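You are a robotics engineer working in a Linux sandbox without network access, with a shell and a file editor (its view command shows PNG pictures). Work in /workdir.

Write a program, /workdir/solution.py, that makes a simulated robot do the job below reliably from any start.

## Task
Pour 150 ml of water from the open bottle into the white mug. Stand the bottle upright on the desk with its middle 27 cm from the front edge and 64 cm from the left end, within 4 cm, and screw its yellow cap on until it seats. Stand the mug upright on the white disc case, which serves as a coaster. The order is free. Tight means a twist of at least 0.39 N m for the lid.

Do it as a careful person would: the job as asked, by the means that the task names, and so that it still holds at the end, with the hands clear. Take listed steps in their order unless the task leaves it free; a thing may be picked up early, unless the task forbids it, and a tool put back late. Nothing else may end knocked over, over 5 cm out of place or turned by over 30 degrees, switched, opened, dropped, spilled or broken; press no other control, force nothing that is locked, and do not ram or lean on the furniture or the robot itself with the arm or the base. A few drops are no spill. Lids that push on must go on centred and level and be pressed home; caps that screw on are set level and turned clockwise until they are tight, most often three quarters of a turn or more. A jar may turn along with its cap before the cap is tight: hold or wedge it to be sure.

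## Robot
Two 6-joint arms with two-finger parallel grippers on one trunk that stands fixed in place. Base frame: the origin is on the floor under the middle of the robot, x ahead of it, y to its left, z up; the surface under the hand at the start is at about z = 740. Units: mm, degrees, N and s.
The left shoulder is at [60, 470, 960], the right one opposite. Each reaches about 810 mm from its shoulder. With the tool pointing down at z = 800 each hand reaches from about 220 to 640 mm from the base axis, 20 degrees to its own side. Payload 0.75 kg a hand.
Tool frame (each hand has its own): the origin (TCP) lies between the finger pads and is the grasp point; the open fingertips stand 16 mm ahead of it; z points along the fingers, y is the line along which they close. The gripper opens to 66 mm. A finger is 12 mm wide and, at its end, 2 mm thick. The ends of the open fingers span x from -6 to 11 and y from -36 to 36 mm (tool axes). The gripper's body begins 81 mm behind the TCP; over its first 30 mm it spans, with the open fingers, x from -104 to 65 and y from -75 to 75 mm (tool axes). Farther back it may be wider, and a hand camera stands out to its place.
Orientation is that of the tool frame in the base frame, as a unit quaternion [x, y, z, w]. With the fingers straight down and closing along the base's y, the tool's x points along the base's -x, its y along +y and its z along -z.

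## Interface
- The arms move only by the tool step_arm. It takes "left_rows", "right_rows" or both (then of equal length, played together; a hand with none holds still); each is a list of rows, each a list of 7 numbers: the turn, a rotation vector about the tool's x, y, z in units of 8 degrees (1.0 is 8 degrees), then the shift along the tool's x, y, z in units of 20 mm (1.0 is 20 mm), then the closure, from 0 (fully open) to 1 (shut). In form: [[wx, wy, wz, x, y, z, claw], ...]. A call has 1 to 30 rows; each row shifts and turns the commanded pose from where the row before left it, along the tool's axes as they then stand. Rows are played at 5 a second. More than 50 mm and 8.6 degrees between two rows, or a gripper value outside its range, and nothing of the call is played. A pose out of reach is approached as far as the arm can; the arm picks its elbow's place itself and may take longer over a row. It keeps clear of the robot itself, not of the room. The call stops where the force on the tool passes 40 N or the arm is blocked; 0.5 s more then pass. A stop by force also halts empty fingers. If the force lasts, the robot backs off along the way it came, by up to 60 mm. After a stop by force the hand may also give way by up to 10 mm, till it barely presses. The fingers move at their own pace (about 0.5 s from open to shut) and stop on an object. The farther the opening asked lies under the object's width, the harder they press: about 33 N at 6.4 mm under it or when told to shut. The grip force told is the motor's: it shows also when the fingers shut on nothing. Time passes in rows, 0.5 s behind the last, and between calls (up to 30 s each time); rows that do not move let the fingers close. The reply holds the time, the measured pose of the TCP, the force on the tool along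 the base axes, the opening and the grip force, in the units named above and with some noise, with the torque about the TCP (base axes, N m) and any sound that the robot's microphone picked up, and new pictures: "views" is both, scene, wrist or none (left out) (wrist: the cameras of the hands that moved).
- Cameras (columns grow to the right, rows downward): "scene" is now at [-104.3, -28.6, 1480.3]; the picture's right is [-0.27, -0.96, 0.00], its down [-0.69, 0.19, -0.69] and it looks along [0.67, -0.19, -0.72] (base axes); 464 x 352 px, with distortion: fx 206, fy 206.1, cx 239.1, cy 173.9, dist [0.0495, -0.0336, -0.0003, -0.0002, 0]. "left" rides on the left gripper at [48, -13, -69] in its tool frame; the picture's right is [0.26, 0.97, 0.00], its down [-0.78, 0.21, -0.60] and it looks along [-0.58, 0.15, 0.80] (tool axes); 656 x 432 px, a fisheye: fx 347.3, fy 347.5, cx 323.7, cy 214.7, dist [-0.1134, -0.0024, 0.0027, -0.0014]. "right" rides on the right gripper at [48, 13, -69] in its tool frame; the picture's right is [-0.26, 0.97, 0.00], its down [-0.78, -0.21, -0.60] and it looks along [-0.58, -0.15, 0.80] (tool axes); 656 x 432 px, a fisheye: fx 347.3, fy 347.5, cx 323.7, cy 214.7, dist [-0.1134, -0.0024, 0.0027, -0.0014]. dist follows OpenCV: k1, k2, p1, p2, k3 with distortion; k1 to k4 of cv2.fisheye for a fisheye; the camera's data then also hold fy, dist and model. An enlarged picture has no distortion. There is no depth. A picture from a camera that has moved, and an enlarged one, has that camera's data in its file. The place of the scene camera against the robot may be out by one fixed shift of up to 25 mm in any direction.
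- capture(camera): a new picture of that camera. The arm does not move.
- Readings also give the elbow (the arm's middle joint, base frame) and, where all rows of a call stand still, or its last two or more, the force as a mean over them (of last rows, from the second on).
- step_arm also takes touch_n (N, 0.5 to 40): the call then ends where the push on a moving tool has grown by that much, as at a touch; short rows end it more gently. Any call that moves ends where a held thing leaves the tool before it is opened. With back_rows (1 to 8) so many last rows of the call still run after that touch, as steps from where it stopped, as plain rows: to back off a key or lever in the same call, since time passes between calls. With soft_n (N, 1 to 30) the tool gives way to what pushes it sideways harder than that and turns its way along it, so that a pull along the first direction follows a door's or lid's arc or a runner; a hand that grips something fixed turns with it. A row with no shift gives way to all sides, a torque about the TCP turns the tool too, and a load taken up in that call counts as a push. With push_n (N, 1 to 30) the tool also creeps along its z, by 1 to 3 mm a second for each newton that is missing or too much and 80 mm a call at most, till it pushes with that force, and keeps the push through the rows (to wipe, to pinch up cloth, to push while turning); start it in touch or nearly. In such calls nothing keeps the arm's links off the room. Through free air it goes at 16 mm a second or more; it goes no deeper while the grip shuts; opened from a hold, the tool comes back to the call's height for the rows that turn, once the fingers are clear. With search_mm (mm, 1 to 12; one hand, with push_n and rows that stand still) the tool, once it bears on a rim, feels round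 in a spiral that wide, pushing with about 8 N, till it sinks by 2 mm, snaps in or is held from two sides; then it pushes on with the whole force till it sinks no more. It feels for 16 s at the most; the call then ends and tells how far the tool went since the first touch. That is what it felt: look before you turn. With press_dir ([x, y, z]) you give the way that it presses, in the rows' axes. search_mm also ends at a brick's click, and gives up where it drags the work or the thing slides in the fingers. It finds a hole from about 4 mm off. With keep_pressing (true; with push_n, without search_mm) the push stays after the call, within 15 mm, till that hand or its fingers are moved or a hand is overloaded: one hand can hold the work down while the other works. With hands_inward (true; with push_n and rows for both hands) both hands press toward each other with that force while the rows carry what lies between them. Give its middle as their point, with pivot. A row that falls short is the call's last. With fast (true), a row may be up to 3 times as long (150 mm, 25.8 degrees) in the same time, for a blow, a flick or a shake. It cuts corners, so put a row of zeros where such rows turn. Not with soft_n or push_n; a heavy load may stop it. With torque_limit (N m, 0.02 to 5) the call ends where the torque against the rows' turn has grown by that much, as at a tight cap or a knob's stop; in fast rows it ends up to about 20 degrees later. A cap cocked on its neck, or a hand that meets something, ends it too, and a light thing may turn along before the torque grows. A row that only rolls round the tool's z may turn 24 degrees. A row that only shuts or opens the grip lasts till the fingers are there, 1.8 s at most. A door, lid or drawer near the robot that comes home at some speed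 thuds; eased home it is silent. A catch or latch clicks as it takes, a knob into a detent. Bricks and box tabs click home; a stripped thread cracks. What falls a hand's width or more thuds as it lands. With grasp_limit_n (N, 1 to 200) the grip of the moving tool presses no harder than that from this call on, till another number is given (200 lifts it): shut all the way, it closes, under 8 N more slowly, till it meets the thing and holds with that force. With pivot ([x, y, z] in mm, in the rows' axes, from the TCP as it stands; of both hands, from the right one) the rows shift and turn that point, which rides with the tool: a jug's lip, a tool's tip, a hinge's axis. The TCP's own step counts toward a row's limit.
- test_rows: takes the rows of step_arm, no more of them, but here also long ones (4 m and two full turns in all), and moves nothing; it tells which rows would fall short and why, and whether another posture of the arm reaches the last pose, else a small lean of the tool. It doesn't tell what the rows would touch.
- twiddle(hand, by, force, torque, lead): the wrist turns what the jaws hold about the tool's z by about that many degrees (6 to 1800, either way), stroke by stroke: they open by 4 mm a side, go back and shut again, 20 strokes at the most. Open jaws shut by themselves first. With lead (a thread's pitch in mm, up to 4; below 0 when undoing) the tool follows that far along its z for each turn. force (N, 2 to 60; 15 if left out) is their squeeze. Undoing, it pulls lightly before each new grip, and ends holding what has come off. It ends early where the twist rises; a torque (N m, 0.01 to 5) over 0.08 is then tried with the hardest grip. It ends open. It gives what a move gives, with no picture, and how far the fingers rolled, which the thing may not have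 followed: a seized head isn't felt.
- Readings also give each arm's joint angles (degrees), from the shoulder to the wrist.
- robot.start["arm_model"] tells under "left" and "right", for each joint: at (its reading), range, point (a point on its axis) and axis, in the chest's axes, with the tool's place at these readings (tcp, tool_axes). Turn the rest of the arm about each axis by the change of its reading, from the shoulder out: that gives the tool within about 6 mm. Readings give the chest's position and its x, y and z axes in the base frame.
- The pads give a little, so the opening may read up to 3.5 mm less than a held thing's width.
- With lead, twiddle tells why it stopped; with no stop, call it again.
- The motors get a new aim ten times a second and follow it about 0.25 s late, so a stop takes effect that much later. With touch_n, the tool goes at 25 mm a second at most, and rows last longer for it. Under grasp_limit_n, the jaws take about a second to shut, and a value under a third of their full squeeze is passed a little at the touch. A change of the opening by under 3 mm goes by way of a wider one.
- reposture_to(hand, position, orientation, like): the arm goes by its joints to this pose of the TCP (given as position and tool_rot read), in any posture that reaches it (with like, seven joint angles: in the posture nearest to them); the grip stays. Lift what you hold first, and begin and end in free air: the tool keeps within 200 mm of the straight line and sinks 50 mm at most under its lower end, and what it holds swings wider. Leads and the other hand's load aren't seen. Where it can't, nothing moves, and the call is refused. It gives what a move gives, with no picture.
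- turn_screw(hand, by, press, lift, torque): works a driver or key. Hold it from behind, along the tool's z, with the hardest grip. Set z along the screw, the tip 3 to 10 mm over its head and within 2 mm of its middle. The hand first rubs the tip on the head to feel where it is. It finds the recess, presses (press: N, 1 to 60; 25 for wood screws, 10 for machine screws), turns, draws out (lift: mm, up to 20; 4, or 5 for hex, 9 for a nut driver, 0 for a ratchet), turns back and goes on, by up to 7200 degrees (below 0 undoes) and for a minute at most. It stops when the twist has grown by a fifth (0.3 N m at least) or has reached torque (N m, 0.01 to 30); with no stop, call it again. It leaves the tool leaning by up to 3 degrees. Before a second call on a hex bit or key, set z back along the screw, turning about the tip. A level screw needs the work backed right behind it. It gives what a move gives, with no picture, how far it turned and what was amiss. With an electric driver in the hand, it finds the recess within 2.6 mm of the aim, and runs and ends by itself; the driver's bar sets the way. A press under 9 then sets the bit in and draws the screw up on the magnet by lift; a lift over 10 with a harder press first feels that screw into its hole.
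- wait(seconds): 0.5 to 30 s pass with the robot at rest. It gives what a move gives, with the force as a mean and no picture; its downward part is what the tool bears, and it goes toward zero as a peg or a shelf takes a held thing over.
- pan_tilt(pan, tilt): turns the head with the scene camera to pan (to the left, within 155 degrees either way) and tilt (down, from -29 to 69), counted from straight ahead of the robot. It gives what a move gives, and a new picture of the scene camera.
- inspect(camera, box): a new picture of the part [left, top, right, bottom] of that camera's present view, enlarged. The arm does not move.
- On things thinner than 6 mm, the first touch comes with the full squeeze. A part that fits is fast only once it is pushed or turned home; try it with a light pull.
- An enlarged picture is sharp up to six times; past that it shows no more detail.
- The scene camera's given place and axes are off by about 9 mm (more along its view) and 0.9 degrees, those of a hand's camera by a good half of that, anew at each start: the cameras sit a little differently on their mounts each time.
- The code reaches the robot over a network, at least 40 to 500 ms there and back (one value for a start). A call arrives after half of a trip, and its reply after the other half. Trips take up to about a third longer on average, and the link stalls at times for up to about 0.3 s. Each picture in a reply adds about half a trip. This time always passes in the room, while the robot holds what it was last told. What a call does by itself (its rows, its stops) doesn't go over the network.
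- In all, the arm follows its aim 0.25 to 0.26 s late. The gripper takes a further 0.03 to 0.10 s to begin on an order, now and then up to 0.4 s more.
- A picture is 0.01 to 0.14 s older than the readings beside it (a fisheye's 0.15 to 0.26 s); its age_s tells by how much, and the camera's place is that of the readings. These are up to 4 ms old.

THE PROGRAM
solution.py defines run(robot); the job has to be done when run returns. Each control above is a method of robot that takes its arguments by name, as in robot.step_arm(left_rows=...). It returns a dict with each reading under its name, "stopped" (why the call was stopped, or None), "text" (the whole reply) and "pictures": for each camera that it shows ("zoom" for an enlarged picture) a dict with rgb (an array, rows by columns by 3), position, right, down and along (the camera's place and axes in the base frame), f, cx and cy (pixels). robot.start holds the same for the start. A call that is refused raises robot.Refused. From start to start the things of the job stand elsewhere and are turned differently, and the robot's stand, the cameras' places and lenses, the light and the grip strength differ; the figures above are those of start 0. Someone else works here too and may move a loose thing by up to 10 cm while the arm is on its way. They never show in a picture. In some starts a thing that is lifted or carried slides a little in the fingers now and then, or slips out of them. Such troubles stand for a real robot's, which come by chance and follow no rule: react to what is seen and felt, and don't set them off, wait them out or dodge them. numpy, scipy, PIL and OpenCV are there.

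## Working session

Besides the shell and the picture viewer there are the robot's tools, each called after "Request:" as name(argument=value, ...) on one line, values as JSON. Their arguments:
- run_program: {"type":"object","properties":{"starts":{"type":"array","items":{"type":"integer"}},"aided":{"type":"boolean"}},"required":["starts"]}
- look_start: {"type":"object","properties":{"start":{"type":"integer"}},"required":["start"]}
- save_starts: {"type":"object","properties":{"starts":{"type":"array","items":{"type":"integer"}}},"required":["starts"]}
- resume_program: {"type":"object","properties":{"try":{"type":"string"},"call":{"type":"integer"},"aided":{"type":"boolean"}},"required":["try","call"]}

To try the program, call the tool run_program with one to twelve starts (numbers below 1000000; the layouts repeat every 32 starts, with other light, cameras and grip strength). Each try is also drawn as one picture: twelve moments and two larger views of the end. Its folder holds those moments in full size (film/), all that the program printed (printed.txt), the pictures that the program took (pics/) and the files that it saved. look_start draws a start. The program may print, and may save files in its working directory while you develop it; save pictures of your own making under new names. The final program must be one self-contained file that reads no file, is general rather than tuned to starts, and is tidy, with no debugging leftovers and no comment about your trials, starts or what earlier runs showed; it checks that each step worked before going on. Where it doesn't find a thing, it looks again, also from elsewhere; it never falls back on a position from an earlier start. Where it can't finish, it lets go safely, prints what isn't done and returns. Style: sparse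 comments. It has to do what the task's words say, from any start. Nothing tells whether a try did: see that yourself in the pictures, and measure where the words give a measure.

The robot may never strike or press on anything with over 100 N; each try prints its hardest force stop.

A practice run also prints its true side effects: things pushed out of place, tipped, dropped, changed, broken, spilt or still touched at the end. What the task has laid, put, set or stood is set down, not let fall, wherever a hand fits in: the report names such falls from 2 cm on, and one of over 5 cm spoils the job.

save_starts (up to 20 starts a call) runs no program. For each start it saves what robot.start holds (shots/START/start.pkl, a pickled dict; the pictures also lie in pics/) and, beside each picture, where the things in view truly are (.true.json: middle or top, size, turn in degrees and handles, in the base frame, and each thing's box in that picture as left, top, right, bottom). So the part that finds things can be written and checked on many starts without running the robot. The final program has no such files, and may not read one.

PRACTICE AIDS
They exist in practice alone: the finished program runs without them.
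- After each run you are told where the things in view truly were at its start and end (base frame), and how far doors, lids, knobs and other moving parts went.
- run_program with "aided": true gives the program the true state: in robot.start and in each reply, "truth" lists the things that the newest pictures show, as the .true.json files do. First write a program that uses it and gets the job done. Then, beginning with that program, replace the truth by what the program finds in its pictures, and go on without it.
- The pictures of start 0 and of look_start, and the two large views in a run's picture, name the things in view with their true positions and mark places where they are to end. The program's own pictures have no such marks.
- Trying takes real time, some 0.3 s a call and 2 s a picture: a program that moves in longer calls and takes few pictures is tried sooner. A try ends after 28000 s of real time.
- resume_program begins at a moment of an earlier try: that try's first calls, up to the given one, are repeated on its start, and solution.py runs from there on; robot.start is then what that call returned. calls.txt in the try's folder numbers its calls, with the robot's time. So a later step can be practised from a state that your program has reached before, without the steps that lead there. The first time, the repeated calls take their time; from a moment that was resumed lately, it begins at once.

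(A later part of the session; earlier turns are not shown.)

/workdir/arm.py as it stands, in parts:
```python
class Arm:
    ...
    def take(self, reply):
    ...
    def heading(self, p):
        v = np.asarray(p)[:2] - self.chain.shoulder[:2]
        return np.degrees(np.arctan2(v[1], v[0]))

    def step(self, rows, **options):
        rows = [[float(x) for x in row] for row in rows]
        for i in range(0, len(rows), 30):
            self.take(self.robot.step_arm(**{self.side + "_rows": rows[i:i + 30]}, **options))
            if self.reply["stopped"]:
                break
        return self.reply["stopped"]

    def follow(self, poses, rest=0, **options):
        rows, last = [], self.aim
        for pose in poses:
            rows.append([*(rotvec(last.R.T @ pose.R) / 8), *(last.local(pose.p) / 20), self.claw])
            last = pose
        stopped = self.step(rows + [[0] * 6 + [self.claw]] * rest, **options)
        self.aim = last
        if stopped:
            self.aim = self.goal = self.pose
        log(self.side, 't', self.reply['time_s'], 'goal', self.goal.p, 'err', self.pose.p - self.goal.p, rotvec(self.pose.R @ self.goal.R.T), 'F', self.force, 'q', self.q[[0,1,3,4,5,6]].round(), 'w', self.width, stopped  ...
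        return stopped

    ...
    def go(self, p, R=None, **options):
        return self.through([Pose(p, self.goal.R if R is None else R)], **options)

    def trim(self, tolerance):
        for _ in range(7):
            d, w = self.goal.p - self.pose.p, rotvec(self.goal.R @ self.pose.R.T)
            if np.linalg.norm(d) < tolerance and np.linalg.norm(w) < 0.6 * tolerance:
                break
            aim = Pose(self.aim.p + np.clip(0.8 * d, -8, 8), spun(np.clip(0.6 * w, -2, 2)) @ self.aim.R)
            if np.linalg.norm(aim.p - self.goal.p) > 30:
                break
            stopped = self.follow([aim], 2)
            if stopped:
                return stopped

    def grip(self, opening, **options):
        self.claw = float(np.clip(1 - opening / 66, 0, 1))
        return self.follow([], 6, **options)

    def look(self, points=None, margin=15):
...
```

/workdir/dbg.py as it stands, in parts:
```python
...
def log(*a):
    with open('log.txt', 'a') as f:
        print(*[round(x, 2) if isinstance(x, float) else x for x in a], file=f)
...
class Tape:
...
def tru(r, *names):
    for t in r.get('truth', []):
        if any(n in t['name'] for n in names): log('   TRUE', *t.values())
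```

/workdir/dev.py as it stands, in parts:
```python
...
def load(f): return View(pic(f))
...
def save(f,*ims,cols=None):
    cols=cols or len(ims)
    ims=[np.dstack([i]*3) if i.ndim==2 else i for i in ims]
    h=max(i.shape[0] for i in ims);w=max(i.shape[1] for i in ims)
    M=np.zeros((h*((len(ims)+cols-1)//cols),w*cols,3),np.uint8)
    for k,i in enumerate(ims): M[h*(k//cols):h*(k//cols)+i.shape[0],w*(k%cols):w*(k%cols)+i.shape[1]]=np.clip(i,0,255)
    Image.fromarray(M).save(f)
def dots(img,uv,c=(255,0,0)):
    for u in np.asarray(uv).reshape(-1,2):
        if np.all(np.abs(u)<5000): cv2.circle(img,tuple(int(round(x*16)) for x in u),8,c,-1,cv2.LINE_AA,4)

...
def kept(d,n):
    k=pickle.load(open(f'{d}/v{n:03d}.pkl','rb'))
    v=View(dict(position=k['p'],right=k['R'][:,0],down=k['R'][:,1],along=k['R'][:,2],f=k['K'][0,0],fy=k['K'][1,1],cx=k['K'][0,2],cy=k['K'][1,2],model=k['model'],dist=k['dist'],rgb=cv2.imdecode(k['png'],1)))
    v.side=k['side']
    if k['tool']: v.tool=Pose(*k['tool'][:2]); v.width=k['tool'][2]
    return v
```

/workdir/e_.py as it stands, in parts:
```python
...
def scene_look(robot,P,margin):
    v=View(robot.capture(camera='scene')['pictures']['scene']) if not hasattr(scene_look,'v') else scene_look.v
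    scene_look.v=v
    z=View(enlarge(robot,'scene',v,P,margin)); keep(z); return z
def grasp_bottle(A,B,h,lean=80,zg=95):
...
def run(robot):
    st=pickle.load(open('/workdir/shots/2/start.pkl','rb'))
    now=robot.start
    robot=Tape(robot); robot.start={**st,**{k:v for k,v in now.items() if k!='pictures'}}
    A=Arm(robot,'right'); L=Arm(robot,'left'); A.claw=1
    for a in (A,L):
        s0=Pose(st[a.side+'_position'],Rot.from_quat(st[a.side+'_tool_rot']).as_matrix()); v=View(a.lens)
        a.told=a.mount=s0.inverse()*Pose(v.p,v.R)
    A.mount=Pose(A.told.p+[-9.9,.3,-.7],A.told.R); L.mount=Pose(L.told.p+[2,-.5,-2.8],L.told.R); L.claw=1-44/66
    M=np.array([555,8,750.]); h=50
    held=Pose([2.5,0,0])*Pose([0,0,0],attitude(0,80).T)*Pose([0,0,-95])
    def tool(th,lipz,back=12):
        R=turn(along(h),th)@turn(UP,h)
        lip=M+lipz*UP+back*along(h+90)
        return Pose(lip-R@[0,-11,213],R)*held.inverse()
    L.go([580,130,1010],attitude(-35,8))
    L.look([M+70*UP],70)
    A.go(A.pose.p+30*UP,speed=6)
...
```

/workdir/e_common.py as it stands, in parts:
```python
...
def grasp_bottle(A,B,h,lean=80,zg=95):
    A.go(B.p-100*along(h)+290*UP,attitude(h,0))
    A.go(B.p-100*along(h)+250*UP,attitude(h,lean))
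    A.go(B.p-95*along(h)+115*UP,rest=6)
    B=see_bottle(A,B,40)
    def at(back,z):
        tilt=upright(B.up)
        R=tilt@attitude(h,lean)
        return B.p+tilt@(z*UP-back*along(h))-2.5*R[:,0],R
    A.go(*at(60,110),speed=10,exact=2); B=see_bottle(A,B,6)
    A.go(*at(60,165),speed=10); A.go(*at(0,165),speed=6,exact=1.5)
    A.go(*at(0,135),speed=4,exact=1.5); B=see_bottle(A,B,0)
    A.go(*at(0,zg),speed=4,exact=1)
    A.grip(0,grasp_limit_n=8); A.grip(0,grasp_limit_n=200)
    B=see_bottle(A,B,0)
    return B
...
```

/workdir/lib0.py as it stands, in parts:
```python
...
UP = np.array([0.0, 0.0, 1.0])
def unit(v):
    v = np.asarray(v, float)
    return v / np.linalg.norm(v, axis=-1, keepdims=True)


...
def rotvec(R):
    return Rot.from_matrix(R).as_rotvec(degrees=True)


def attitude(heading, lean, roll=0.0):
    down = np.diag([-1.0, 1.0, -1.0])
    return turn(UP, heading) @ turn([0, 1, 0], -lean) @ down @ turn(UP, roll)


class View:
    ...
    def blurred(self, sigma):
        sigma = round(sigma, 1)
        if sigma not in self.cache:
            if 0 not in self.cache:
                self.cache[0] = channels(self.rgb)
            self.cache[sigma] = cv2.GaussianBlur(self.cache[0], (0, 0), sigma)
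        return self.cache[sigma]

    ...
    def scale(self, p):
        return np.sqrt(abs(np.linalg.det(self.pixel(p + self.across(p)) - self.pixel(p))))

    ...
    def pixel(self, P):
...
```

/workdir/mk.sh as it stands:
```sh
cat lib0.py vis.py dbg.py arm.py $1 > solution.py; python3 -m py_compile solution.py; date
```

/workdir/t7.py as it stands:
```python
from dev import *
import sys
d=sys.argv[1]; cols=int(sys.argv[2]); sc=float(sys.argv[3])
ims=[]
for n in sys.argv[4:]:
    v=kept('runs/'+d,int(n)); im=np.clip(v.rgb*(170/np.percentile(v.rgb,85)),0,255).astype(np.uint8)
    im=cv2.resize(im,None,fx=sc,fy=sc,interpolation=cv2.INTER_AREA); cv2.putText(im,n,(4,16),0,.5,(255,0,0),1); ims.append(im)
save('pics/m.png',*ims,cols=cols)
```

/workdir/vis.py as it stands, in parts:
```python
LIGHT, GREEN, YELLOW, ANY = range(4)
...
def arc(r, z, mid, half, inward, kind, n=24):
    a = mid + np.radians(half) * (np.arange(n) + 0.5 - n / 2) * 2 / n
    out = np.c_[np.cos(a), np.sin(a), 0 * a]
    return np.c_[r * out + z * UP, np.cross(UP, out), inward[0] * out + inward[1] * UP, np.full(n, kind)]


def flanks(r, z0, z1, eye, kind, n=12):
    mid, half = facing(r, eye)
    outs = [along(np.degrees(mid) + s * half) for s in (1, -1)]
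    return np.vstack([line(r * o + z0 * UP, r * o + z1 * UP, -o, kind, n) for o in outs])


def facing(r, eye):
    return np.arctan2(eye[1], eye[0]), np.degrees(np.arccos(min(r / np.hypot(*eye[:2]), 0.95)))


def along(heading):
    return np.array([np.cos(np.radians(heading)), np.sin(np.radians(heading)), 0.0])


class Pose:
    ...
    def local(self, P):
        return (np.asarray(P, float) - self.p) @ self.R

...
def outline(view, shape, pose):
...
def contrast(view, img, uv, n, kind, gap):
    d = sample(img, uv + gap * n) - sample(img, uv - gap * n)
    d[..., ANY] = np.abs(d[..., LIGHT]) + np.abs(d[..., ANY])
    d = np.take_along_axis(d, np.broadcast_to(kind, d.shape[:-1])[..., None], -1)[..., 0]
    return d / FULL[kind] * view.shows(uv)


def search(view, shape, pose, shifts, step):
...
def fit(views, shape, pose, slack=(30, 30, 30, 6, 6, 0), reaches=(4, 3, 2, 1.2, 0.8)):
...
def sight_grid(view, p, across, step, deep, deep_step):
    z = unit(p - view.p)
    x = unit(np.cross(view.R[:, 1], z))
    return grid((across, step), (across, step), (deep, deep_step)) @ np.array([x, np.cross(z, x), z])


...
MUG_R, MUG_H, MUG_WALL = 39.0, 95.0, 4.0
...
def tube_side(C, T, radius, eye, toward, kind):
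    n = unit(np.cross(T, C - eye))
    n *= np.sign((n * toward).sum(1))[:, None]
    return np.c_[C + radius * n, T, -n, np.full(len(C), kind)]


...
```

View /workdir/pics/m.png

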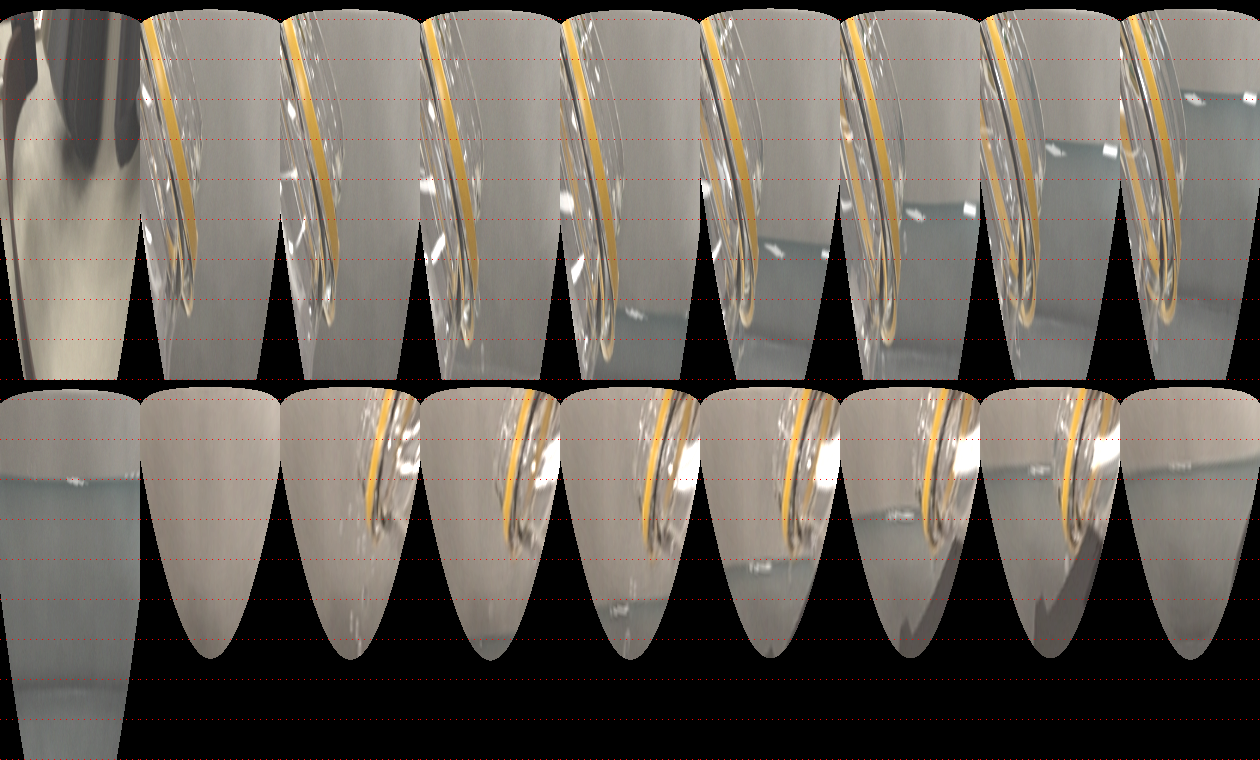

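```bash
cd /workdir && cat > t10.py <<'EOF'
from dev import *
import sys
def mk(W,R=39.):
    def rim(eye):
        E = arc(R - W / 2, MUG_H - W / 2, 0, 180, (1, 0), LIGHT, 48)
        C, T, out = E[:, :3], E[:, 3:6], E[:, 6:9]
        return np.vstack([tube_side(C, T, W / 2, eye, -out, LIGHT), tube_side(C, T, W / 2, eye, out, ANY),flanks(R, 8, MUG_H - 6, eye, ANY, 12)])
    return rim
ims=[]
for d,n,g in (('runs/011_start2',28,[554.5,17.5,749]),('runs/009_start2',10,[386.5,69.7,740.7]),('runs/011_start2',2,[548.4,35.8,745.5])):
    v=kept(d,n)
    for W in (3,3.5,4,4.5,5):
        p=fit([v],mk(W),Pose(g)); print(n,W,p.p,p.up*57.3,round(p.score,2))
    p=fit([v],mk(4),Pose(g))
    k=1 if v.side else 4
    im=np.clip(v.rgb*(150/np.percentile(v.rgb,80)),0,255).astype(np.uint8)
    uv=outline(v,mk(4),p)[1]; lo=np.maximum(uv.min(0)-15,0).astype(int); hi=(uv.max(0)+15).astype(int)
    k=700/max(hi-lo)
    im=cv2.resize(im[lo[1]:hi[1],lo[0]:hi[0]],None,fx=k,fy=k,interpolation=cv2.INTER_CUBIC)
    f=lambda u:(u-lo+.5)*k-.5
    dots(im,f(uv)); dots(im,f(v.pixel(p(arc(35,5,0,180,(1,0),0,60)[:,:3]))),(0,255,0)); dots(im,f(v.pixel(p(arc(39,0,0,180,(1,0),0,60)[:,:3]))),(0,0,255))
    ims.append(im)
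save('pics/m.png',*ims,cols=3)
EOF
python3 t10.py
```

```text
28 3 [554.36  17.87 744.9 ] [ 0.68 -1.04 57.29] 0.59
28 3.5 [553.87  19.91 748.01] [ 0.53 -1.13 57.29] 0.6
28 4 [554.45  17.6  748.93] [ 0.16  0.57 57.3 ] 0.5
28 4.5 [554.77  16.9  749.96] [-0.2   1.36 57.28] 0.43
28 5 [554.86  17.23 752.48] [-1.01  1.76 57.26] 0.37
10 3 [386.08  69.75 737.62] [ 0.17 -1.69 57.27] 0.52
10 3.5 [384.47  70.58 740.42] [ 0.34 -1.38 57.28] 0.49
10 4 [386.49  69.64 740.64] [-0.82 -0.61 57.29] 0.44
10 4.5 [386.99  69.2  741.74] [-1.31  0.06 57.28] 0.4
10 5 [386.17  66.23 738.89] [ 1.97  0.61 57.26] 0.29
2 3 [548.31  36.71 745.35] [-0.07 -0.29 57.3 ] 0.78
2 3.5 [551.02  38.53 744.57] [-0.86 -1.67 57.27] 0.7
2 4 [550.47  38.77 746.9 ] [-1.66 -2.   57.24] 0.59
2 4.5 [554.36  38.6  745.59] [-3.19 -1.85 57.18] 0.49
2 5 [548.29  38.82 746.47] [-0.92 -2.09 57.25] 0.48
```

View /workdir/pics/m.png

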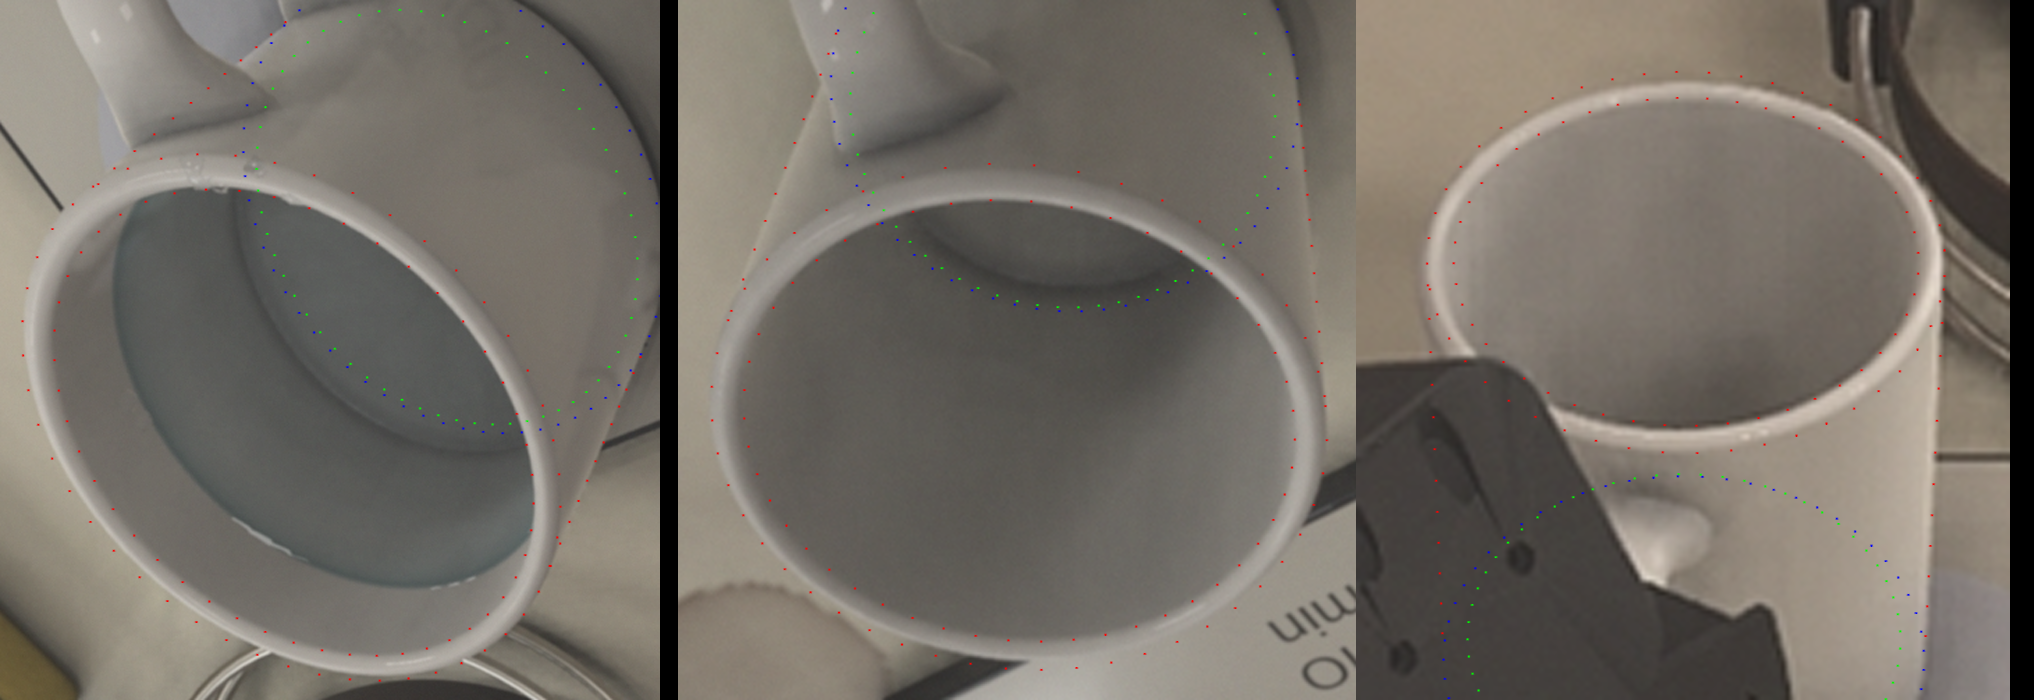

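```bash
cd /workdir && cat > t10.py <<'EOF'
from dev import *
import sys
def mk(W,R=39.,dz=1.0,fr=4,part=None):
    def rim(eye):
        E = arc(R - W / 2, MUG_H - W / 2, 0, 180, (1, 0), LIGHT, 60)
        C, T, out = E[:, :3], E[:, 3:6], E[:, 6:9]
        near=(out*unit(eye-C)).sum(1)
        mid,half=facing(R,eye)
        B=arc(R-fr,fr,mid,half-8,(1,0),ANY,20)
        parts=[tube_side(C, T, W / 2, eye, -out, LIGHT)[near>0], tube_side(C, T, W / 2, eye, out, ANY)[near<0],flanks(R, 8, MUG_H - 6, eye, ANY, 12),
            arc(R-W,MUG_H-dz,mid+np.pi,70,(1,0),LIGHT), tube_side(B[:,:3],B[:,3:6],fr,eye,B[:,6:9],ANY)]
        return np.vstack(parts[:3]) if part is None else parts[part]
    return rim
def resid(v,shape,p):
    P,uv,n,kind=outline(v,shape,p);k=v.scale(p.p+80*UP);s=np.linspace(-2.5,2.5,101)*k
    c=contrast(v,v.blurred(.8),uv+s[:,None,None]*n,n,kind,1.);b=c.argmax(0);w=c.max(0)>.15
    return np.percentile(s[b][w]/k,[25,50,75]).round(2)
for d,n,g in (('runs/011_start2',28,[554.5,17.5,749]),('runs/009_start2',10,[386.5,69.7,740.7]),('runs/009_start1',10,[456.7,12.4,746.8]),('runs/011_start2',5,[557.8,13.5,744]),('runs/011_start2',27,[548.4,35.8,745.5])):
    v=kept(d,n)
    for W in (2.6,3,3.4):
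        p=fit([v],mk(W),Pose(g),(30,30,30,6,6,0) if v.side else (10,10,10,.5,.5,0)); print(n,W,p.p,p.up*57.3,round(p.score,2),*[resid(v,mk(W,part=i),p) for i in range(5)])
EOF
python3 t10.py
```

```text
28 2.6 [554.3   17.92 744.5 ] [ 0.93 -1.29 57.28] 0.65 [-0.24 -0.05  0.05] [-0.57 -0.22  0.  ] [-0.38  0.    0.65] [-0.82 -0.72  1.16] [-0.6  -0.47 -0.16]
28 3 [554.22  18.74 745.69] [ 0.69 -1.3  57.28] 0.69 [-0.14  0.    0.04] [-0.44 -0.15  0.04] [-0.21  0.08  0.38] [-0.65 -0.52  1.35] [-0.3  -0.17  0.19]
28 3.4 [553.24  19.68 747.14] [ 0.98 -1.25 57.28] 0.68 [-0.09  0.    0.  ] [-0.27 -0.02  0.04] [-0.06  0.18  0.94] [-0.36 -0.2   1.51] [0.25 0.33 0.5 ]
10 2.6 [386.88  69.77 735.38] [ 0.38 -2.26 57.25] 0.53 [-0.05  0.    0.  ] [-0.1   0.5   2.28] [-0.62 -0.2   0.35] [-0.3  -0.12  1.95] [0.29 0.33 0.48]
10 3 [386.4   69.88 736.13] [ 0.35 -2.02 57.26] 0.53 [-0.05  0.    0.05] [0.03 0.65 2.25] [-0.45 -0.05  0.23] [-0.1   0.08  2.1 ] [0.3  0.35 0.55]
10 3.4 [385.63  70.28 736.99] [ 0.45 -1.92 57.27] 0.53 [-0.05  0.05  0.1 ] [0.05 0.8  2.13] [-0.22  0.1   0.49] [0.2  0.33 2.35] [0.53 0.75 0.95]
10 2.6 [456.91   9.35 741.23] [-1.61 -0.83 57.27] 0.61 [-0.05  0.    0.05] [-0.8   0.    1.68] [-0.4   0.08  0.9 ] [-0.45  0.45  1.35] [0.45 0.9  1.2 ]
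10 3 [455.52  10.64 742.86] [-1.4  -1.01 57.27] 0.63 [-0.1   0.    0.05] [-0.45  0.05  1.45] [0.04 0.5  1.31] [-0.25  0.3   1.45] [1.35 1.8  2.  ]
10 3.4 [454.14  12.13 744.45] [-1.19 -1.32 57.27] 0.6 [-0.1   0.    0.05] [-0.1   0.05  1.4 ] [0.2  0.68 1.35] [-0.05  0.75  1.61] [1.53 1.85 2.33]
5 2.6 [561.09  10.92 738.02] [-1.32  0.39 57.28] 0.52 [-0.05  0.    0.1 ] [-0.65  0.05  0.38] [-0.01  0.45  1.64] [-1.2  -0.95  0.93] [-2.12 -1.42 -0.45]
5 3 [561.04  10.28 737.44] [-1.07  0.75 57.29] 0.48 [-0.07  0.    0.25] [-0.85 -0.3   0.15] [-0.21  0.28  1.48] [-0.9  -0.68  0.48] [-2.25 -1.15  0.2 ]
5 3.4 [560.28  10.72 738.81] [-0.69  1.02 57.29] 0.54 [-0.05  0.    0.5 ] [-0.6  -0.15  0.28] [-0.11  0.18  1.54] [-0.81 -0.55  1.66] [-2.39 -1.55 -0.37]
27 2.6 [549.99  36.18 743.65] [ 0.05 -0.   57.3 ] 0.72 [-0.31 -0.12  0.05] [-0.15  0.05  0.13] [0.2 0.9 1.9] [-0.86 -0.7  -0.45] [-1.66  0.95  2.35]
27 3 [548.25  36.09 745.32] [ 0.01 -0.03 57.3 ] 0.71 [-0.26 -0.05  0.1 ] [-0.17 -0.05  0.1 ] [0.35 1.   1.98] [-0.6  -0.4  -0.19] [-1.51  1.05  2.43]
27 3.4 [546.57  36.   746.97] [-0.04 -0.04 57.3 ] 0.69 [-0.05  0.05  0.2 ] [-0.15 -0.05  0.05] [0.45 1.1  2.08] [-0.3  -0.1   0.06] [-1.34  0.98  2.43]
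```

```bash
cd /workdir
python3 - <<'EOF'
s=open('/workdir/e2.py').read()
a=s.index("    M=np.array([555")
s=s[:a]+'''    L.go([380,230,1040],attitude(-45,8))
    A.go(A.pose.p+35*UP,speed=6); A.go([425,-105,870],speed=8)
    A.follow([],15,push_n=4,press_dir=list(A.pose.R.T@-UP)); A.aim=A.goal=A.pose; tru(robot.wait(seconds=.5),'bottle')
    A.follow([],5); A.grip(66); tru(A.reply,'bottle'); A.look()
    A.go(A.pose.p+85*UP,speed=5); tru(robot.wait(seconds=.5),'bottle'); A.go(A.goal.p-70*along(46)+20*UP,speed=8)
    A.go([330,-260,1040],attitude(40,60)); A.go([310,-300,1050],attitude(35,0)); r=robot.wait(seconds=.5); tru(r,'bottle')
    B=Pose([425,-103,740]); L.grip(66)
    BL=grasp_bottle(L,B,L.heading(B.p),zg=85); tru(robot.wait(seconds=.5),'bottle')
    C=Pose([310,-200,740]); h=-45
    A.go(C.p+[-10,-10,290],attitude(h,0)); A.go(C.p+[-10,-10,110],speed=12,exact=3)
    def see_cap(C,wide):
        v=A.look(C([[0,0,6]]),22+wide)
        if wide:
            S=sight_grid(v,C.p,wide,1.5,wide*.7,4); C=Pose(C.p+S[search(v,cap_shape,C,S,1.5).argmax()],C.R)
        C=fit([v],cap_shape,C,reaches=(3,2,1.2,.8,.5)); log('cap',C.p,C.up*57.3,C.score,A.pose.local(C.p)); return C
    C=see_cap(C,35); A.look()
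    A.go(C.p+55*UP,speed=8,exact=1.5); C=see_cap(C,6)
    A.grip(48)
    A.go(C.p+36*UP,speed=4,exact=1); C=see_cap(C,3)
    A.go(C.p+19*UP,speed=3,exact=1); C=see_cap(C,3); scene_look(robot,[C.p],70)
    A.grip(0,grasp_limit_n=20); C=see_cap(C,3); tru(A.reply,'lid')
    A.go(A.goal.p+60*UP,speed=8); see_cap(Pose(A.pose([0,0,19])),3); tru(A.reply,'lid')
    A.go(A.goal.p+[0,0,200],speed=15); A.go([425,-103,1000],attitude(45,0),speed=12,exact=3); A.look()
    tru(A.reply,'lid','bottle'); L.look(); scene_look(robot,[[425,-103,950]],70)
    A.look([[425,-103,940],[425,-103,800]],50)
'''
open('/workdir/e3.py','w').write(s)
EOF
cat e_common.py e3.py > e_.py; sh mk.sh e_.py; tail -1 runs/011_start2/calls.txt
```

```text
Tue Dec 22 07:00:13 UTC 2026
142 271.8 s inspect
```

Request:
resume_program(try="011_start2", call=142, aided=true)

```text
start 2: the program ran to its end; ended at 394 s after 60 calls; force stops 0; side effects: water bottle is still touched; picture: runs/012_start2/film.png
truly, at the start (base frame, mm): water bottle middle [468.0, -143.0, 846.0], turned 125.0 degrees; mug middle [366.0, 63.0, 787.0], turned 162.0 degrees; left desk end top [465.0, -105.0, 740.0], turned -90.0 degrees; sealed white disc case middle [540.0, 0.0, 745.0], turned -90.0 degrees; lid middle [310.0, -200.0, 746.0], turned -90.0 degrees
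truly, at the end (base frame, mm): water bottle middle [432.0, -94.0, 847.0], turned 137.0 degrees; mug middle [536.0, 11.0, 798.0], turned 171.0 degrees; left desk end top [465.0, -105.0, 740.0], turned -90.0 degrees; sealed white disc case middle [542.0, 1.0, 745.0], turned -90.0 degrees; lid middle [310.0, -200.0, 746.0], turned -90.0 degrees; sponge middle [588.0, -210.0, 756.0]; grey headphones middle [699.0, -91.0, 783.0], turned -102.0 degrees; snack bar middle [715.0, -222.0, 750.0], turned -6.0 degrees; keyboard middle [465.0, -450.0, 753.0], turned -88.0 degrees; black headphones middle [684.0, -350.0, 783.0], turned -90.0 degrees; pen middle [836.0, 55.0, 815.0], turned 29.0 degrees; pencil middle [833.0, 86.0, 829.0], turned -29.0 degrees
```

```bash
cd /workdir; cut -c1-175 runs/012_start2/log.txt | grep -v '^left t' | sed 's/ q \[.*\] w/ w/'; 
```

```text
right t 276.7 goal [ 394.1 -125.3  872.2] err [ -1.2  -1.6 -19.4] [-1.2  1.3 -0.2] F [  6.    4.4 -17.3] w 58.5 
right t 278.7 goal [ 425. -105.  870.] err [-1.7 -0.2 -4.4] [-0.1  0.5 -0.1] F [-7.3 -6.5  5.7] w 58.5 
right t 282.7 goal [ 425. -105.  870.] err [  0.3   1.2 -33.3] [ 0.3  0.3 -0.1] F [-5.6 -5.6 11.2] w 58.5 
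   TRUE water bottle [421.0, -99.0, 847.0] [64.0, 64.0, 213.0] 132.0 1 [740.0, 954.0]
right t 286.3 goal [ 425.3 -103.8  836.7] err [ 0.4  0.4 -0.1] [ 0.1 -0.2 -0. ] F [-5.7 -5.6 10.5] w 58.5 
right t 289.4 goal [ 425.3 -103.8  836.7] err [0.5 0.5 0. ] [ 0.1 -0.3  0. ] F [0.6 0.9 2.1] w 65.9 
   TRUE water bottle [420.0, -98.0, 846.0] [64.0, 64.0, 213.0] 132.0 0 [740.0, 953.0]
  view 1 right
right t 294.4 goal [ 425.1 -103.5  921.3] err [ -0.1  -0.4 -19.2] [-1.5  1.1  0. ] F [  6.4   7.5 -12.9] w 65.9 
   TRUE water bottle [420.0, -98.0, 846.0] [64.0, 64.0, 213.0] 132.0 0 [740.0, 953.0]
right t 299.0 goal [ 376.5 -153.9  941.3] err [ -0.    0.8 -16.2] [-1.5  1.3  0. ] F [  7.5   7.1 -10.8] w 65.9 
right t 301.2 goal [ 330. -260. 1040.] err [  5.3  19.3 -32.7] [ 2.  -1.4  0.7] F [ 5.8  0.6 -9.2] w 65.9 
right t 302.7 goal [ 310. -300. 1050.] err [ 25.9  57.9 -42.3] [ 37.7 -48.7   5. ] F [ 5.5 -1.2 -7.4] w 65.9 
   TRUE water bottle [420.0, -98.0, 846.0] [64.0, 64.0, 213.0] 132.0 0 [740.0, 953.0]
  view 2 left
bottle [408.7 -99.9 729.3] [ 2.  -2.3 57.2] 0.59 in tool [-12.8 -40.6 117.3] 121.83
  view 3 left
bottle [411.4 -99.2 731. ] [ 1.9 -2.3 57.2] 0.66 in tool [-12.3  -6.   70.8] 111.04
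  view 4 left
bottle [415.8 -96.4 733.2] [ 2.  -2.2 57.2] 0.67 in tool [-2.1 -1.7 11.3] 134.81
  view 5 left
bottle [424.  -96.3 732.9] [ 2.  -1.7 57.2] 0.42 in tool [-2.5 -1.2 13.3] 87.32
   TRUE water bottle [430.0, -93.0, 847.0] [64.0, 64.0, 213.0] 137.0 0 [740.0, 953.0]
right t 350.5 goal [ 300. -210. 1030.] err [12.5 50.  16.2] [ 38.5 -49.9   5.6] F [ -3.2 -11.2  -3.6] w 65.9 
right t 352.4 goal [ 300. -210.  850.] err [ 37.1  71.5 182.1] [ 37.9 -49.7   5.2] F [-8.  -8.4  0.4] w 65.9 
right t 353.9 goal [ 300. -210.  850.] err [ 39.9  72.5 169.3] [ 37.  -47.    3.4] F [ -6.9 -10.6  -0.9] w 65.9 
right t 355.5 goal [ 300. -210.  850.] err [ 42.6  72.3 155.1] [ 35.9 -44.2   1.2] F [-5.2 -9.4 -0.8] w 65.9 
  view 6 right
cap [ 318.8 -214.6  715. ] [-0.7  0.4 57.3] 0.73 [ -11.7 -282.3  102.7]
  view 7 right
right t 360.7 goal [ 318.8 -214.6  770. ] err [ 90.7 114.7 210. ] [ 35.4 -44.3   1. ] F [-9.  -7.8  4. ] w 65.9 
  view 8 right
cap [ 314.5 -215.5  721.2] [-0.4  0.6 57.3] 0.53 [   6.3 -298.    20. ]
right t 363.8 goal [ 318.8 -214.6  770. ] err [ 91.4 114.9 210.4] [ 35.6 -44.1   1.4] F [-6.8 -6.8  1.2] w 48.0 
right t 365.9 goal [ 314.5 -215.5  757.2] err [102.6 123.7 213.9] [ 35.4 -44.    1.4] F [-8.7 -8.7  4.1] w 48.0 
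  view 9 right
cap [ 313.8 -216.4  720. ] [ 0.1  0.9 57.3] 0.45 [   5.5 -298.4    6.6]
right t 369.4 goal [ 313.8 -216.4  739. ] err [113.1 136.1 224.5] [ 35.5 -43.7   1.2] F [-7.8 -8.6  2.9] w 48.1 
  view 10 right
cap [ 319.2 -216.   723.5] [ 0.1  0.9 57.3] 0.01 [  -1.9 -295.6   -7. ]
  view 11 None
right t 374.9 goal [ 313.8 -216.4  739. ] err [116.2 134.5 222.7] [ 35.1 -43.6   1.1] F [-6.6 -7.4  1.8] w 0.0 
  view 12 right
cap [ 319.6 -212.2  721.7] [ 0.2  0.9 57.3] 0.01 [   3.8 -293.8   -3.9]
   TRUE lid [310.0, -200.0, 746.0] [32.0, 32.0, 13.0] -90.0 0 [740.0, 753.0]
right t 378.2 goal [ 313.8 -216.4  799. ] err [ 78.1 103.  179.4] [ 34.6 -43.1   1. ] F [11.5 11.6 -4.4] w 0.0 
  view 13 right
cap [ 407.8 -109.3  964.6] [-0.   0.  57.3] 0.06 [-6.2 -3.3 21. ]
   TRUE lid [310.0, -200.0, 746.0] [32.0, 32.0, 13.0] -90.0 0 [740.0, 753.0]
right t 383.1 goal [ 313.8 -216.4  999. ] err [-62.8 -11.1 108.3] [ 37.7 -49.4   5. ] F [6.8 9.9 2.9] w 0.0 
right t 387.7 goal [ 425. -103. 1000.] err [-143.4  -61.1  247.3] [ 38.1 -49.5   5.3] F [-2.2 -5.5 -2.7] w 0.0 
right t 389.3 goal [ 425. -103. 1000.] err [-135.6  -50.9  253. ] [ 37.1 -47.    3.3] F [ -4.8  -6.7 -10.6] w 0.0 
right t 390.9 goal [ 425. -103. 1000.] err [-127.7  -40.9  258.8] [ 35.7 -44.4   1.4] F [ -4.6  -9.4 -11.1] w 0.0 
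  view 14 right
   TRUE water bottle [432.0, -94.0, 847.0] [64.0, 64.0, 213.0] 137.0 1 [740.0, 954.0]
   TRUE lid [310.0, -200.0, 746.0] [32.0, 32.0, 13.0] -90.0 0 [740.0, 753.0]
  view 15 left
  view 16 None
  view 17 right
```

```bash
cd /workdir && python3 - <<'EOF'
import pickle,glob
for f in sorted(glob.glob('runs/012_start2/tape/*.pkl'))[:40]:
    n,r=pickle.load(open(f,'rb'))
    t=r.get('text','')
    if 'head pan' in t:
        x=t.split('head pan')[1].split('\n',1)
        if len(x)>1 and x[1].strip(): print(f[-7:],r.get('time_s'),r['stopped'],x[1][:600], r['right_joint angles'], [k for k in r if 'right_' not in k and 'left_' not in k])
EOF
grep '^left t' runs/012_start2/log.txt | cut -c1-170;  grep '^right t 30[12]\|^right t 299' runs/012_start2/log.txt | cut -c1-190
```

```text
left t 274.6 goal [ 380.  230. 1040.] err [ 1.7  2.9 -9.3] [0.8 0.6 0.4] F [13.1 -7.8  3.3] q [36.  3. 92.  1. 78. -9.] w 44.0 
left t 307.1 goal [ 380.  230. 1040.] err [ 0.8  2.2 -4.8] [ 0.2 -0.   0.1] F [ 5.1 -4.5  5.3] q [36.  3. 92.  1. 78. -9.] w 65.8 
left t 309.9 goal [ 371.3  -18.7 1030. ] err [ 1.2 40.9 -4.4] [ 0.  -0.9  1.8] F [ 1.7 -2.3  2.4] q [ 55.  51.  15.  -1. 114.  -1.] w 65.8 
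left t 313.7 goal [371.3 -18.7 990. ] err [ 1.9 39.1  8.4] [-1.1 -1.8  1.6] F [ 2.9 -2.1  6.4] q [ 55.  15. 119.  -1. -36.   0.] w 65.8 
left t 317.0 goal [374.  -22.9 855. ] err [ 5.  38.7  2.2] [-0.4 -1.5  1.6] F [-5.6  8.7  8.9] q [ 54.  38. 117.  -1. -56.  -0.] w 65.8 
left t 320.4 goal [380.7 -54.2 844.8] err [ 6.8 38.7  5.1] [-1.1 -1.7  1.7] F [-6.5 12.2  6.6] q [ 56.  41. 110.   1. -49.  -1.] w 65.8 
left t 322.1 goal [380.7 -54.2 844.8] err [ 3.4 31.6  0.7] [-0.3 -0.8  0.9] F [-7.1 12.2  6.8] q [ 57.  41. 108.   0. -47.  -0.] w 65.8 
left t 323.6 goal [380.7 -54.2 844.8] err [ 0.1 23.1  0.5] [ 0.  -0.3  0.5] F [-7.9 12.6  7.1] q [ 58.  41. 107.   1. -45.  -0.] w 65.8 
left t 325.2 goal [380.7 -54.2 844.8] err [-0.4 15.   0.9] [-0.2 -0.3 -0.2] F [-7.2 13.2  6.4] q [ 58.  42. 105.   1. -45.  -0.] w 65.8 
left t 328.4 goal [385.  -55.6 901.3] err [ -3.7  13.7 -18.7] [ 1.   0.7 -0.2] F [  7.4 -12.2 -11.2] q [ 58.  36. 106.   0. -38.   0.] w 65.8 
left t 331.7 goal [ 417.2 -106.2  898.2] err [-2.9 15.7  1.5] [-0.1 -0.  -0.2] F [-10.   15.4   5.8] q [ 58.  42.  90.   0. -29.   0.] w 65.8 
left t 334.6 goal [ 416.2 -105.   868.2] err [-1.7 14.2  0.7] [ 0.2  0.4 -0.1] F [-7.7 11.1  7.7] q [ 58.  46.  89.  -0. -32.   1.] w 65.8 
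left t 339.4 goal [ 419.1 -100.2  820.5] err [-0.6 13.9  0.9] [ 0.2 -0.  -0.2] F [-8.9 12.7  9.7] q [ 57.  52.  88.  -1. -36.   1.] w 65.8 
left t 342.1 goal [ 419.1 -100.2  820.5] err [ 0.2 13.9  0.8] [ 0.1  0.1 -0.1] F [-9.1 12.4  7.2] q [ 57.  52.  87.  -1. -37.   2.] w 60.7 
left t 344.2 goal [ 419.1 -100.2  820.5] err [ 0.3 13.7  0.7] [ 0.2 -0.1 -0.5] F [-4.4  5.1  5.3] q [ 57.  52.  87.  -2. -37.   2.] w 58.7 
right t 299.0 goal [ 376.5 -153.9  941.3] err [ -0.    0.8 -16.2] [-1.5  1.3  0. ] F [  7.5   7.1 -10.8] q [ 44.  14. 142.  -2. -55.   1.] w 65.9 
right t 301.2 goal [ 330. -260. 1040.] err [  5.3  19.3 -32.7] [ 2.  -1.4  0.7] F [ 5.8  0.6 -9.2] q [ 39. -25. 147. -28.  -4.  28.] w 65.9 
right t 302.7 goal [ 310. -300. 1050.] err [ 25.9  57.9 -42.3] [ 37.7 -48.7   5. ] F [ 5.5 -1.2 -7.4] q [ 39. -26. 146. -36.  -3.  35.] w 65.9 
```

```bash
cd /workdir && python3 - <<'EOF'
import pickle,glob
for f in sorted(glob.glob('runs/012_start2/tape/*.pkl'))[:40]:
    n,r=pickle.load(open(f,'rb'))
    if r.get('time_s') in (302.7,309.9): print(r['text'], list(r)); print()
s=pickle.load(open('shots/2/start.pkl','rb'))
print(s['arm_model']['right']['range'])
EOF
```

```text
time_s: 302.7
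left_position: [380.6, 232.5, 1035.3]
left_tool_rot: [0.381, 0.922, -0.025, 0.063]
left_ft_force: [4.4, -3.5, -0.5]
left_ft_torque: [0.08, 0.05, 0.02]
left_width: 44.0
left_finger_force: 0.1
left_joint angles: [36.1, 2.6, 0.0, 91.9, 1.0, 77.8, -9.0]
left_elbow: [120.6, 426.9, 1258.1]
right_position: [335.9, -242.1, 1007.7]
right_tool_rot: [-0.298, 0.806, 0.177, 0.48]
right_ft_force: [5.5, -1.2, -7.4]
right_ft_torque: [0.17, -0.1, 0.13]
right_width: 65.9
right_finger_force: 0.1
right_joint angles: [38.6, -25.5, 0.0, 146.3, -36.4, -2.8, 35.4]
right_elbow: [2.0, -522.1, 1256.2]
right hand out of reach, approached as far as the arm can: row 1 (row 1: the arm can't take that pose from this posture; short by 3.0 mm and 5.0 degrees)
right joints allow a turn about the tool's z of: [150.0, -230.0]
chest position: [0.0, 0.0, 960.0]
chest axes: [[1.0, 0.0, 0.0], [0.0, 1.0, 0.0], [0.0, 0.0, 1.0]]
head pan, tilt: [-0.1, 48.0] ['stopped', 'text', 'time_s', 'left_position', 'left_tool_rot', 'left_ft_force', 'left_ft_torque', 'left_width', 'left_finger_force', 'left_joint angles', 'left_elbow', 'right_position', 'right_tool_rot', 'right_ft_force', 'right_ft_torque', 'right_width', 'right_finger_force', 'right_joint angles', 'right_elbow', 'right hand out of reach, approached as far as the arm can', "right joints allow a turn about the tool's z of", 'chest position', 'chest axes', 'head pan, tilt', 'truth', 'pictures']

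time_s: 309.9
left_position: [372.5, 22.2, 1025.6]
left_tool_rot: [0.467, 0.884, 0.004, 0.007]
left_ft_force: [1.7, -2.3, 2.4]
left_ft_torque: [0.37, 0.24, -0.04]
left_width: 65.8
left_finger_force: 0.1
left_joint angles: [55.4, 50.9, 0.0, 15.0, -0.8, 113.6, -0.7]
left_elbow: [213.0, 248.6, 1104.3]
left hand out of reach, approached as far as the arm can: row 9 (row 9: the arm is stretched; short by 13.0 mm and 1.0 degrees)
right_position: [336.8, -241.7, 1010.0]
right_tool_rot: [-0.297, 0.805, 0.179, 0.481]
right_ft_force: [5.3, 1.0, -2.9]
right_ft_torque: [0.03, 0.02, -0.03]
right_width: 65.9
right_finger_force: 0.2
right_joint angles: [38.5, -25.6, 0.0, 146.0, -41.3, -2.9, 40.3]
right_elbow: [0.3, -516.5, 1255.6]
left joints allow a turn about the tool's z of: [170.0, -170.0]
chest position: [0.0, 0.0, 960.0]
chest axes: [[1.0, 0.0, 0.0], [0.0, 1.0, 0.0], [0.0, 0.0, 1.0]]
head pan, tilt: [-0.1, 48.0] ['stopped', 'text', 'time_s', 'left_position', 'left_tool_rot', 'left_ft_force', 'left_ft_torque', 'left_width', 'left_finger_force', 'left_joint angles', 'left_elbow', 'left hand out of reach, approached as far as the arm can', 'right_position', 'right_tool_rot', 'right_ft_force', 'right_ft_torque', 'right_width', 'right_finger_force', 'right_joint angles', 'right_elbow', "left joints allow a turn about the tool's z of", 'chest position', 'chest axes', 'head pan, tilt', 'truth', 'pictures']

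[[-175.0, 175.0], [-104.0, 70.0], [0.0, 0.0], [2.0, 178.0], [-175.0, 175.0], [-105.0, 126.0], [-175.0, 175.0]]
```

```bash
cd /workdir
python3 - <<'EOF'
s=open('arm.py').read()
s=s.replace('''            if self.reply["stopped"]:
                break
        return self.reply["stopped"]
''','''            stopped = self.reply["stopped"] or next((k for k in self.reply if "out of reach" in k), None)
            if stopped:
                return stopped
''')
s=s.replace('''    def trim(self''','''    def swing(self, p, R):
        self.take(self.robot.reposture_to(hand=self.side, position=[float(x) for x in p],
                                          orientation=[float(x) for x in Rot.from_matrix(R).as_quat()],
                                          like=[40, 20, 0, 100, 0, 0, 0]))
        self.aim = self.goal = Pose(p, R)
        log(self.side, 'swing t', self.reply['time_s'], 'goal', self.goal.p, 'err', self.pose.p - self.goal.p, rotvec(self.pose.R @ self.goal.R.T), 'q', self.q[[0,1,3,4,5,6]].round(), said(self.reply))

    def trim(self''')
s=s.replace("'w', self.width, stopped or '')","'w', self.width, said(self.reply))")
open('arm.py','w').write(s)
open('dbg.py','a').write('''def said(r):
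    skip=('time_s','left_','right_','chest','head pan','left joints allow','right joints allow')
    return ' | '.join(l for l in r['text'].split('\\n') if l.strip() and not l.startswith(skip))
''')
s=open('e_common.py').read()
s=s.replace('''    A.go(B.p-100*along(h)+290*UP,attitude(h,0))
    A.go(B.p-100*along(h)+250*UP,attitude(h,lean))
''','''    A.swing(B.p-100*along(h)+270*UP,attitude(h,lean))
''')
open('e_common.py','w').write(s)
s=open('e3.py').read()
s=s.replace("A.go([330,-260,1040],attitude(40,60)); A.go([310,-300,1050],attitude(35,0));","A.go([370,-180,1040]); A.swing([310,-300,1050],attitude(35,0));")
s=s.replace("A.go(C.p+[-10,-10,290],attitude(h,0));","A.swing(C.p+[-10,-10,290],attitude(h,0));")
s=s.replace("robot=Tape(robot); robot.start={**st,**{k:v for k,v in now.items() if k!='pictures'}}","robot=Tape(robot,'012_start2',13); now=robot.start; robot.start={**st,**{k:v for k,v in now.items() if k!='pictures'}}")
open('e3.py','w').write(s)
EOF
grep -n '299.0' runs/012_start2/calls.txt; python3 - <<'EOF'
import pickle
for i in (11,12,13,14): n,r=pickle.load(open(f'/workdir/runs/012_start2/tape/{i:03d}.pkl','rb')); print(i,n,r['time_s'])
EOF
```

```text
153:153 299.0 s step_arm
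11 step_arm 299.0
12 step_arm 301.2
13 step_arm 302.7
14 wait 304.3
```

```bash
cd /workdir && sed -i "s/Tape(robot,'012_start2',13)/Tape(robot,'012_start2',11)/" e3.py && cat e_common.py e3.py > e_.py; sh mk.sh e_.py
```

```text
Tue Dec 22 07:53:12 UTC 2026
```

Request:
resume_program(try="012_start2", call=153, aided=true)

```text
start 2: the program ran to its end; ended at 424 s after 68 calls; force stops 0; side effects: water bottle is still touched; water bottle/cap is still touched; picture: runs/013_start2/film.png
truly, at the start (base frame, mm): water bottle middle [468.0, -143.0, 846.0], turned 125.0 degrees; mug middle [366.0, 63.0, 787.0], turned 162.0 degrees; left desk end top [465.0, -105.0, 740.0], turned -90.0 degrees; sealed white disc case middle [540.0, 0.0, 745.0], turned -90.0 degrees; lid middle [310.0, -200.0, 746.0], turned -90.0 degrees
truly, at the end (base frame, mm): water bottle middle [423.0, -97.0, 847.0], turned 133.0 degrees; mug middle [536.0, 11.0, 798.0], turned 171.0 degrees; left desk end top [465.0, -105.0, 740.0], turned -90.0 degrees; sealed white disc case middle [542.0, 1.0, 745.0], turned -90.0 degrees; lid middle [425.0, -103.0, 989.0], turned -2.0 degrees; sponge middle [588.0, -210.0, 756.0]; grey headphones middle [699.0, -91.0, 783.0], turned -102.0 degrees; snack bar middle [715.0, -222.0, 750.0], turned -6.0 degrees; keyboard middle [465.0, -450.0, 753.0], turned -88.0 degrees; black headphones middle [684.0, -350.0, 783.0], turned -90.0 degrees; pen middle [836.0, 55.0, 815.0], turned 29.0 degrees; pencil middle [833.0, 86.0, 829.0], turned -29.0 degrees
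```

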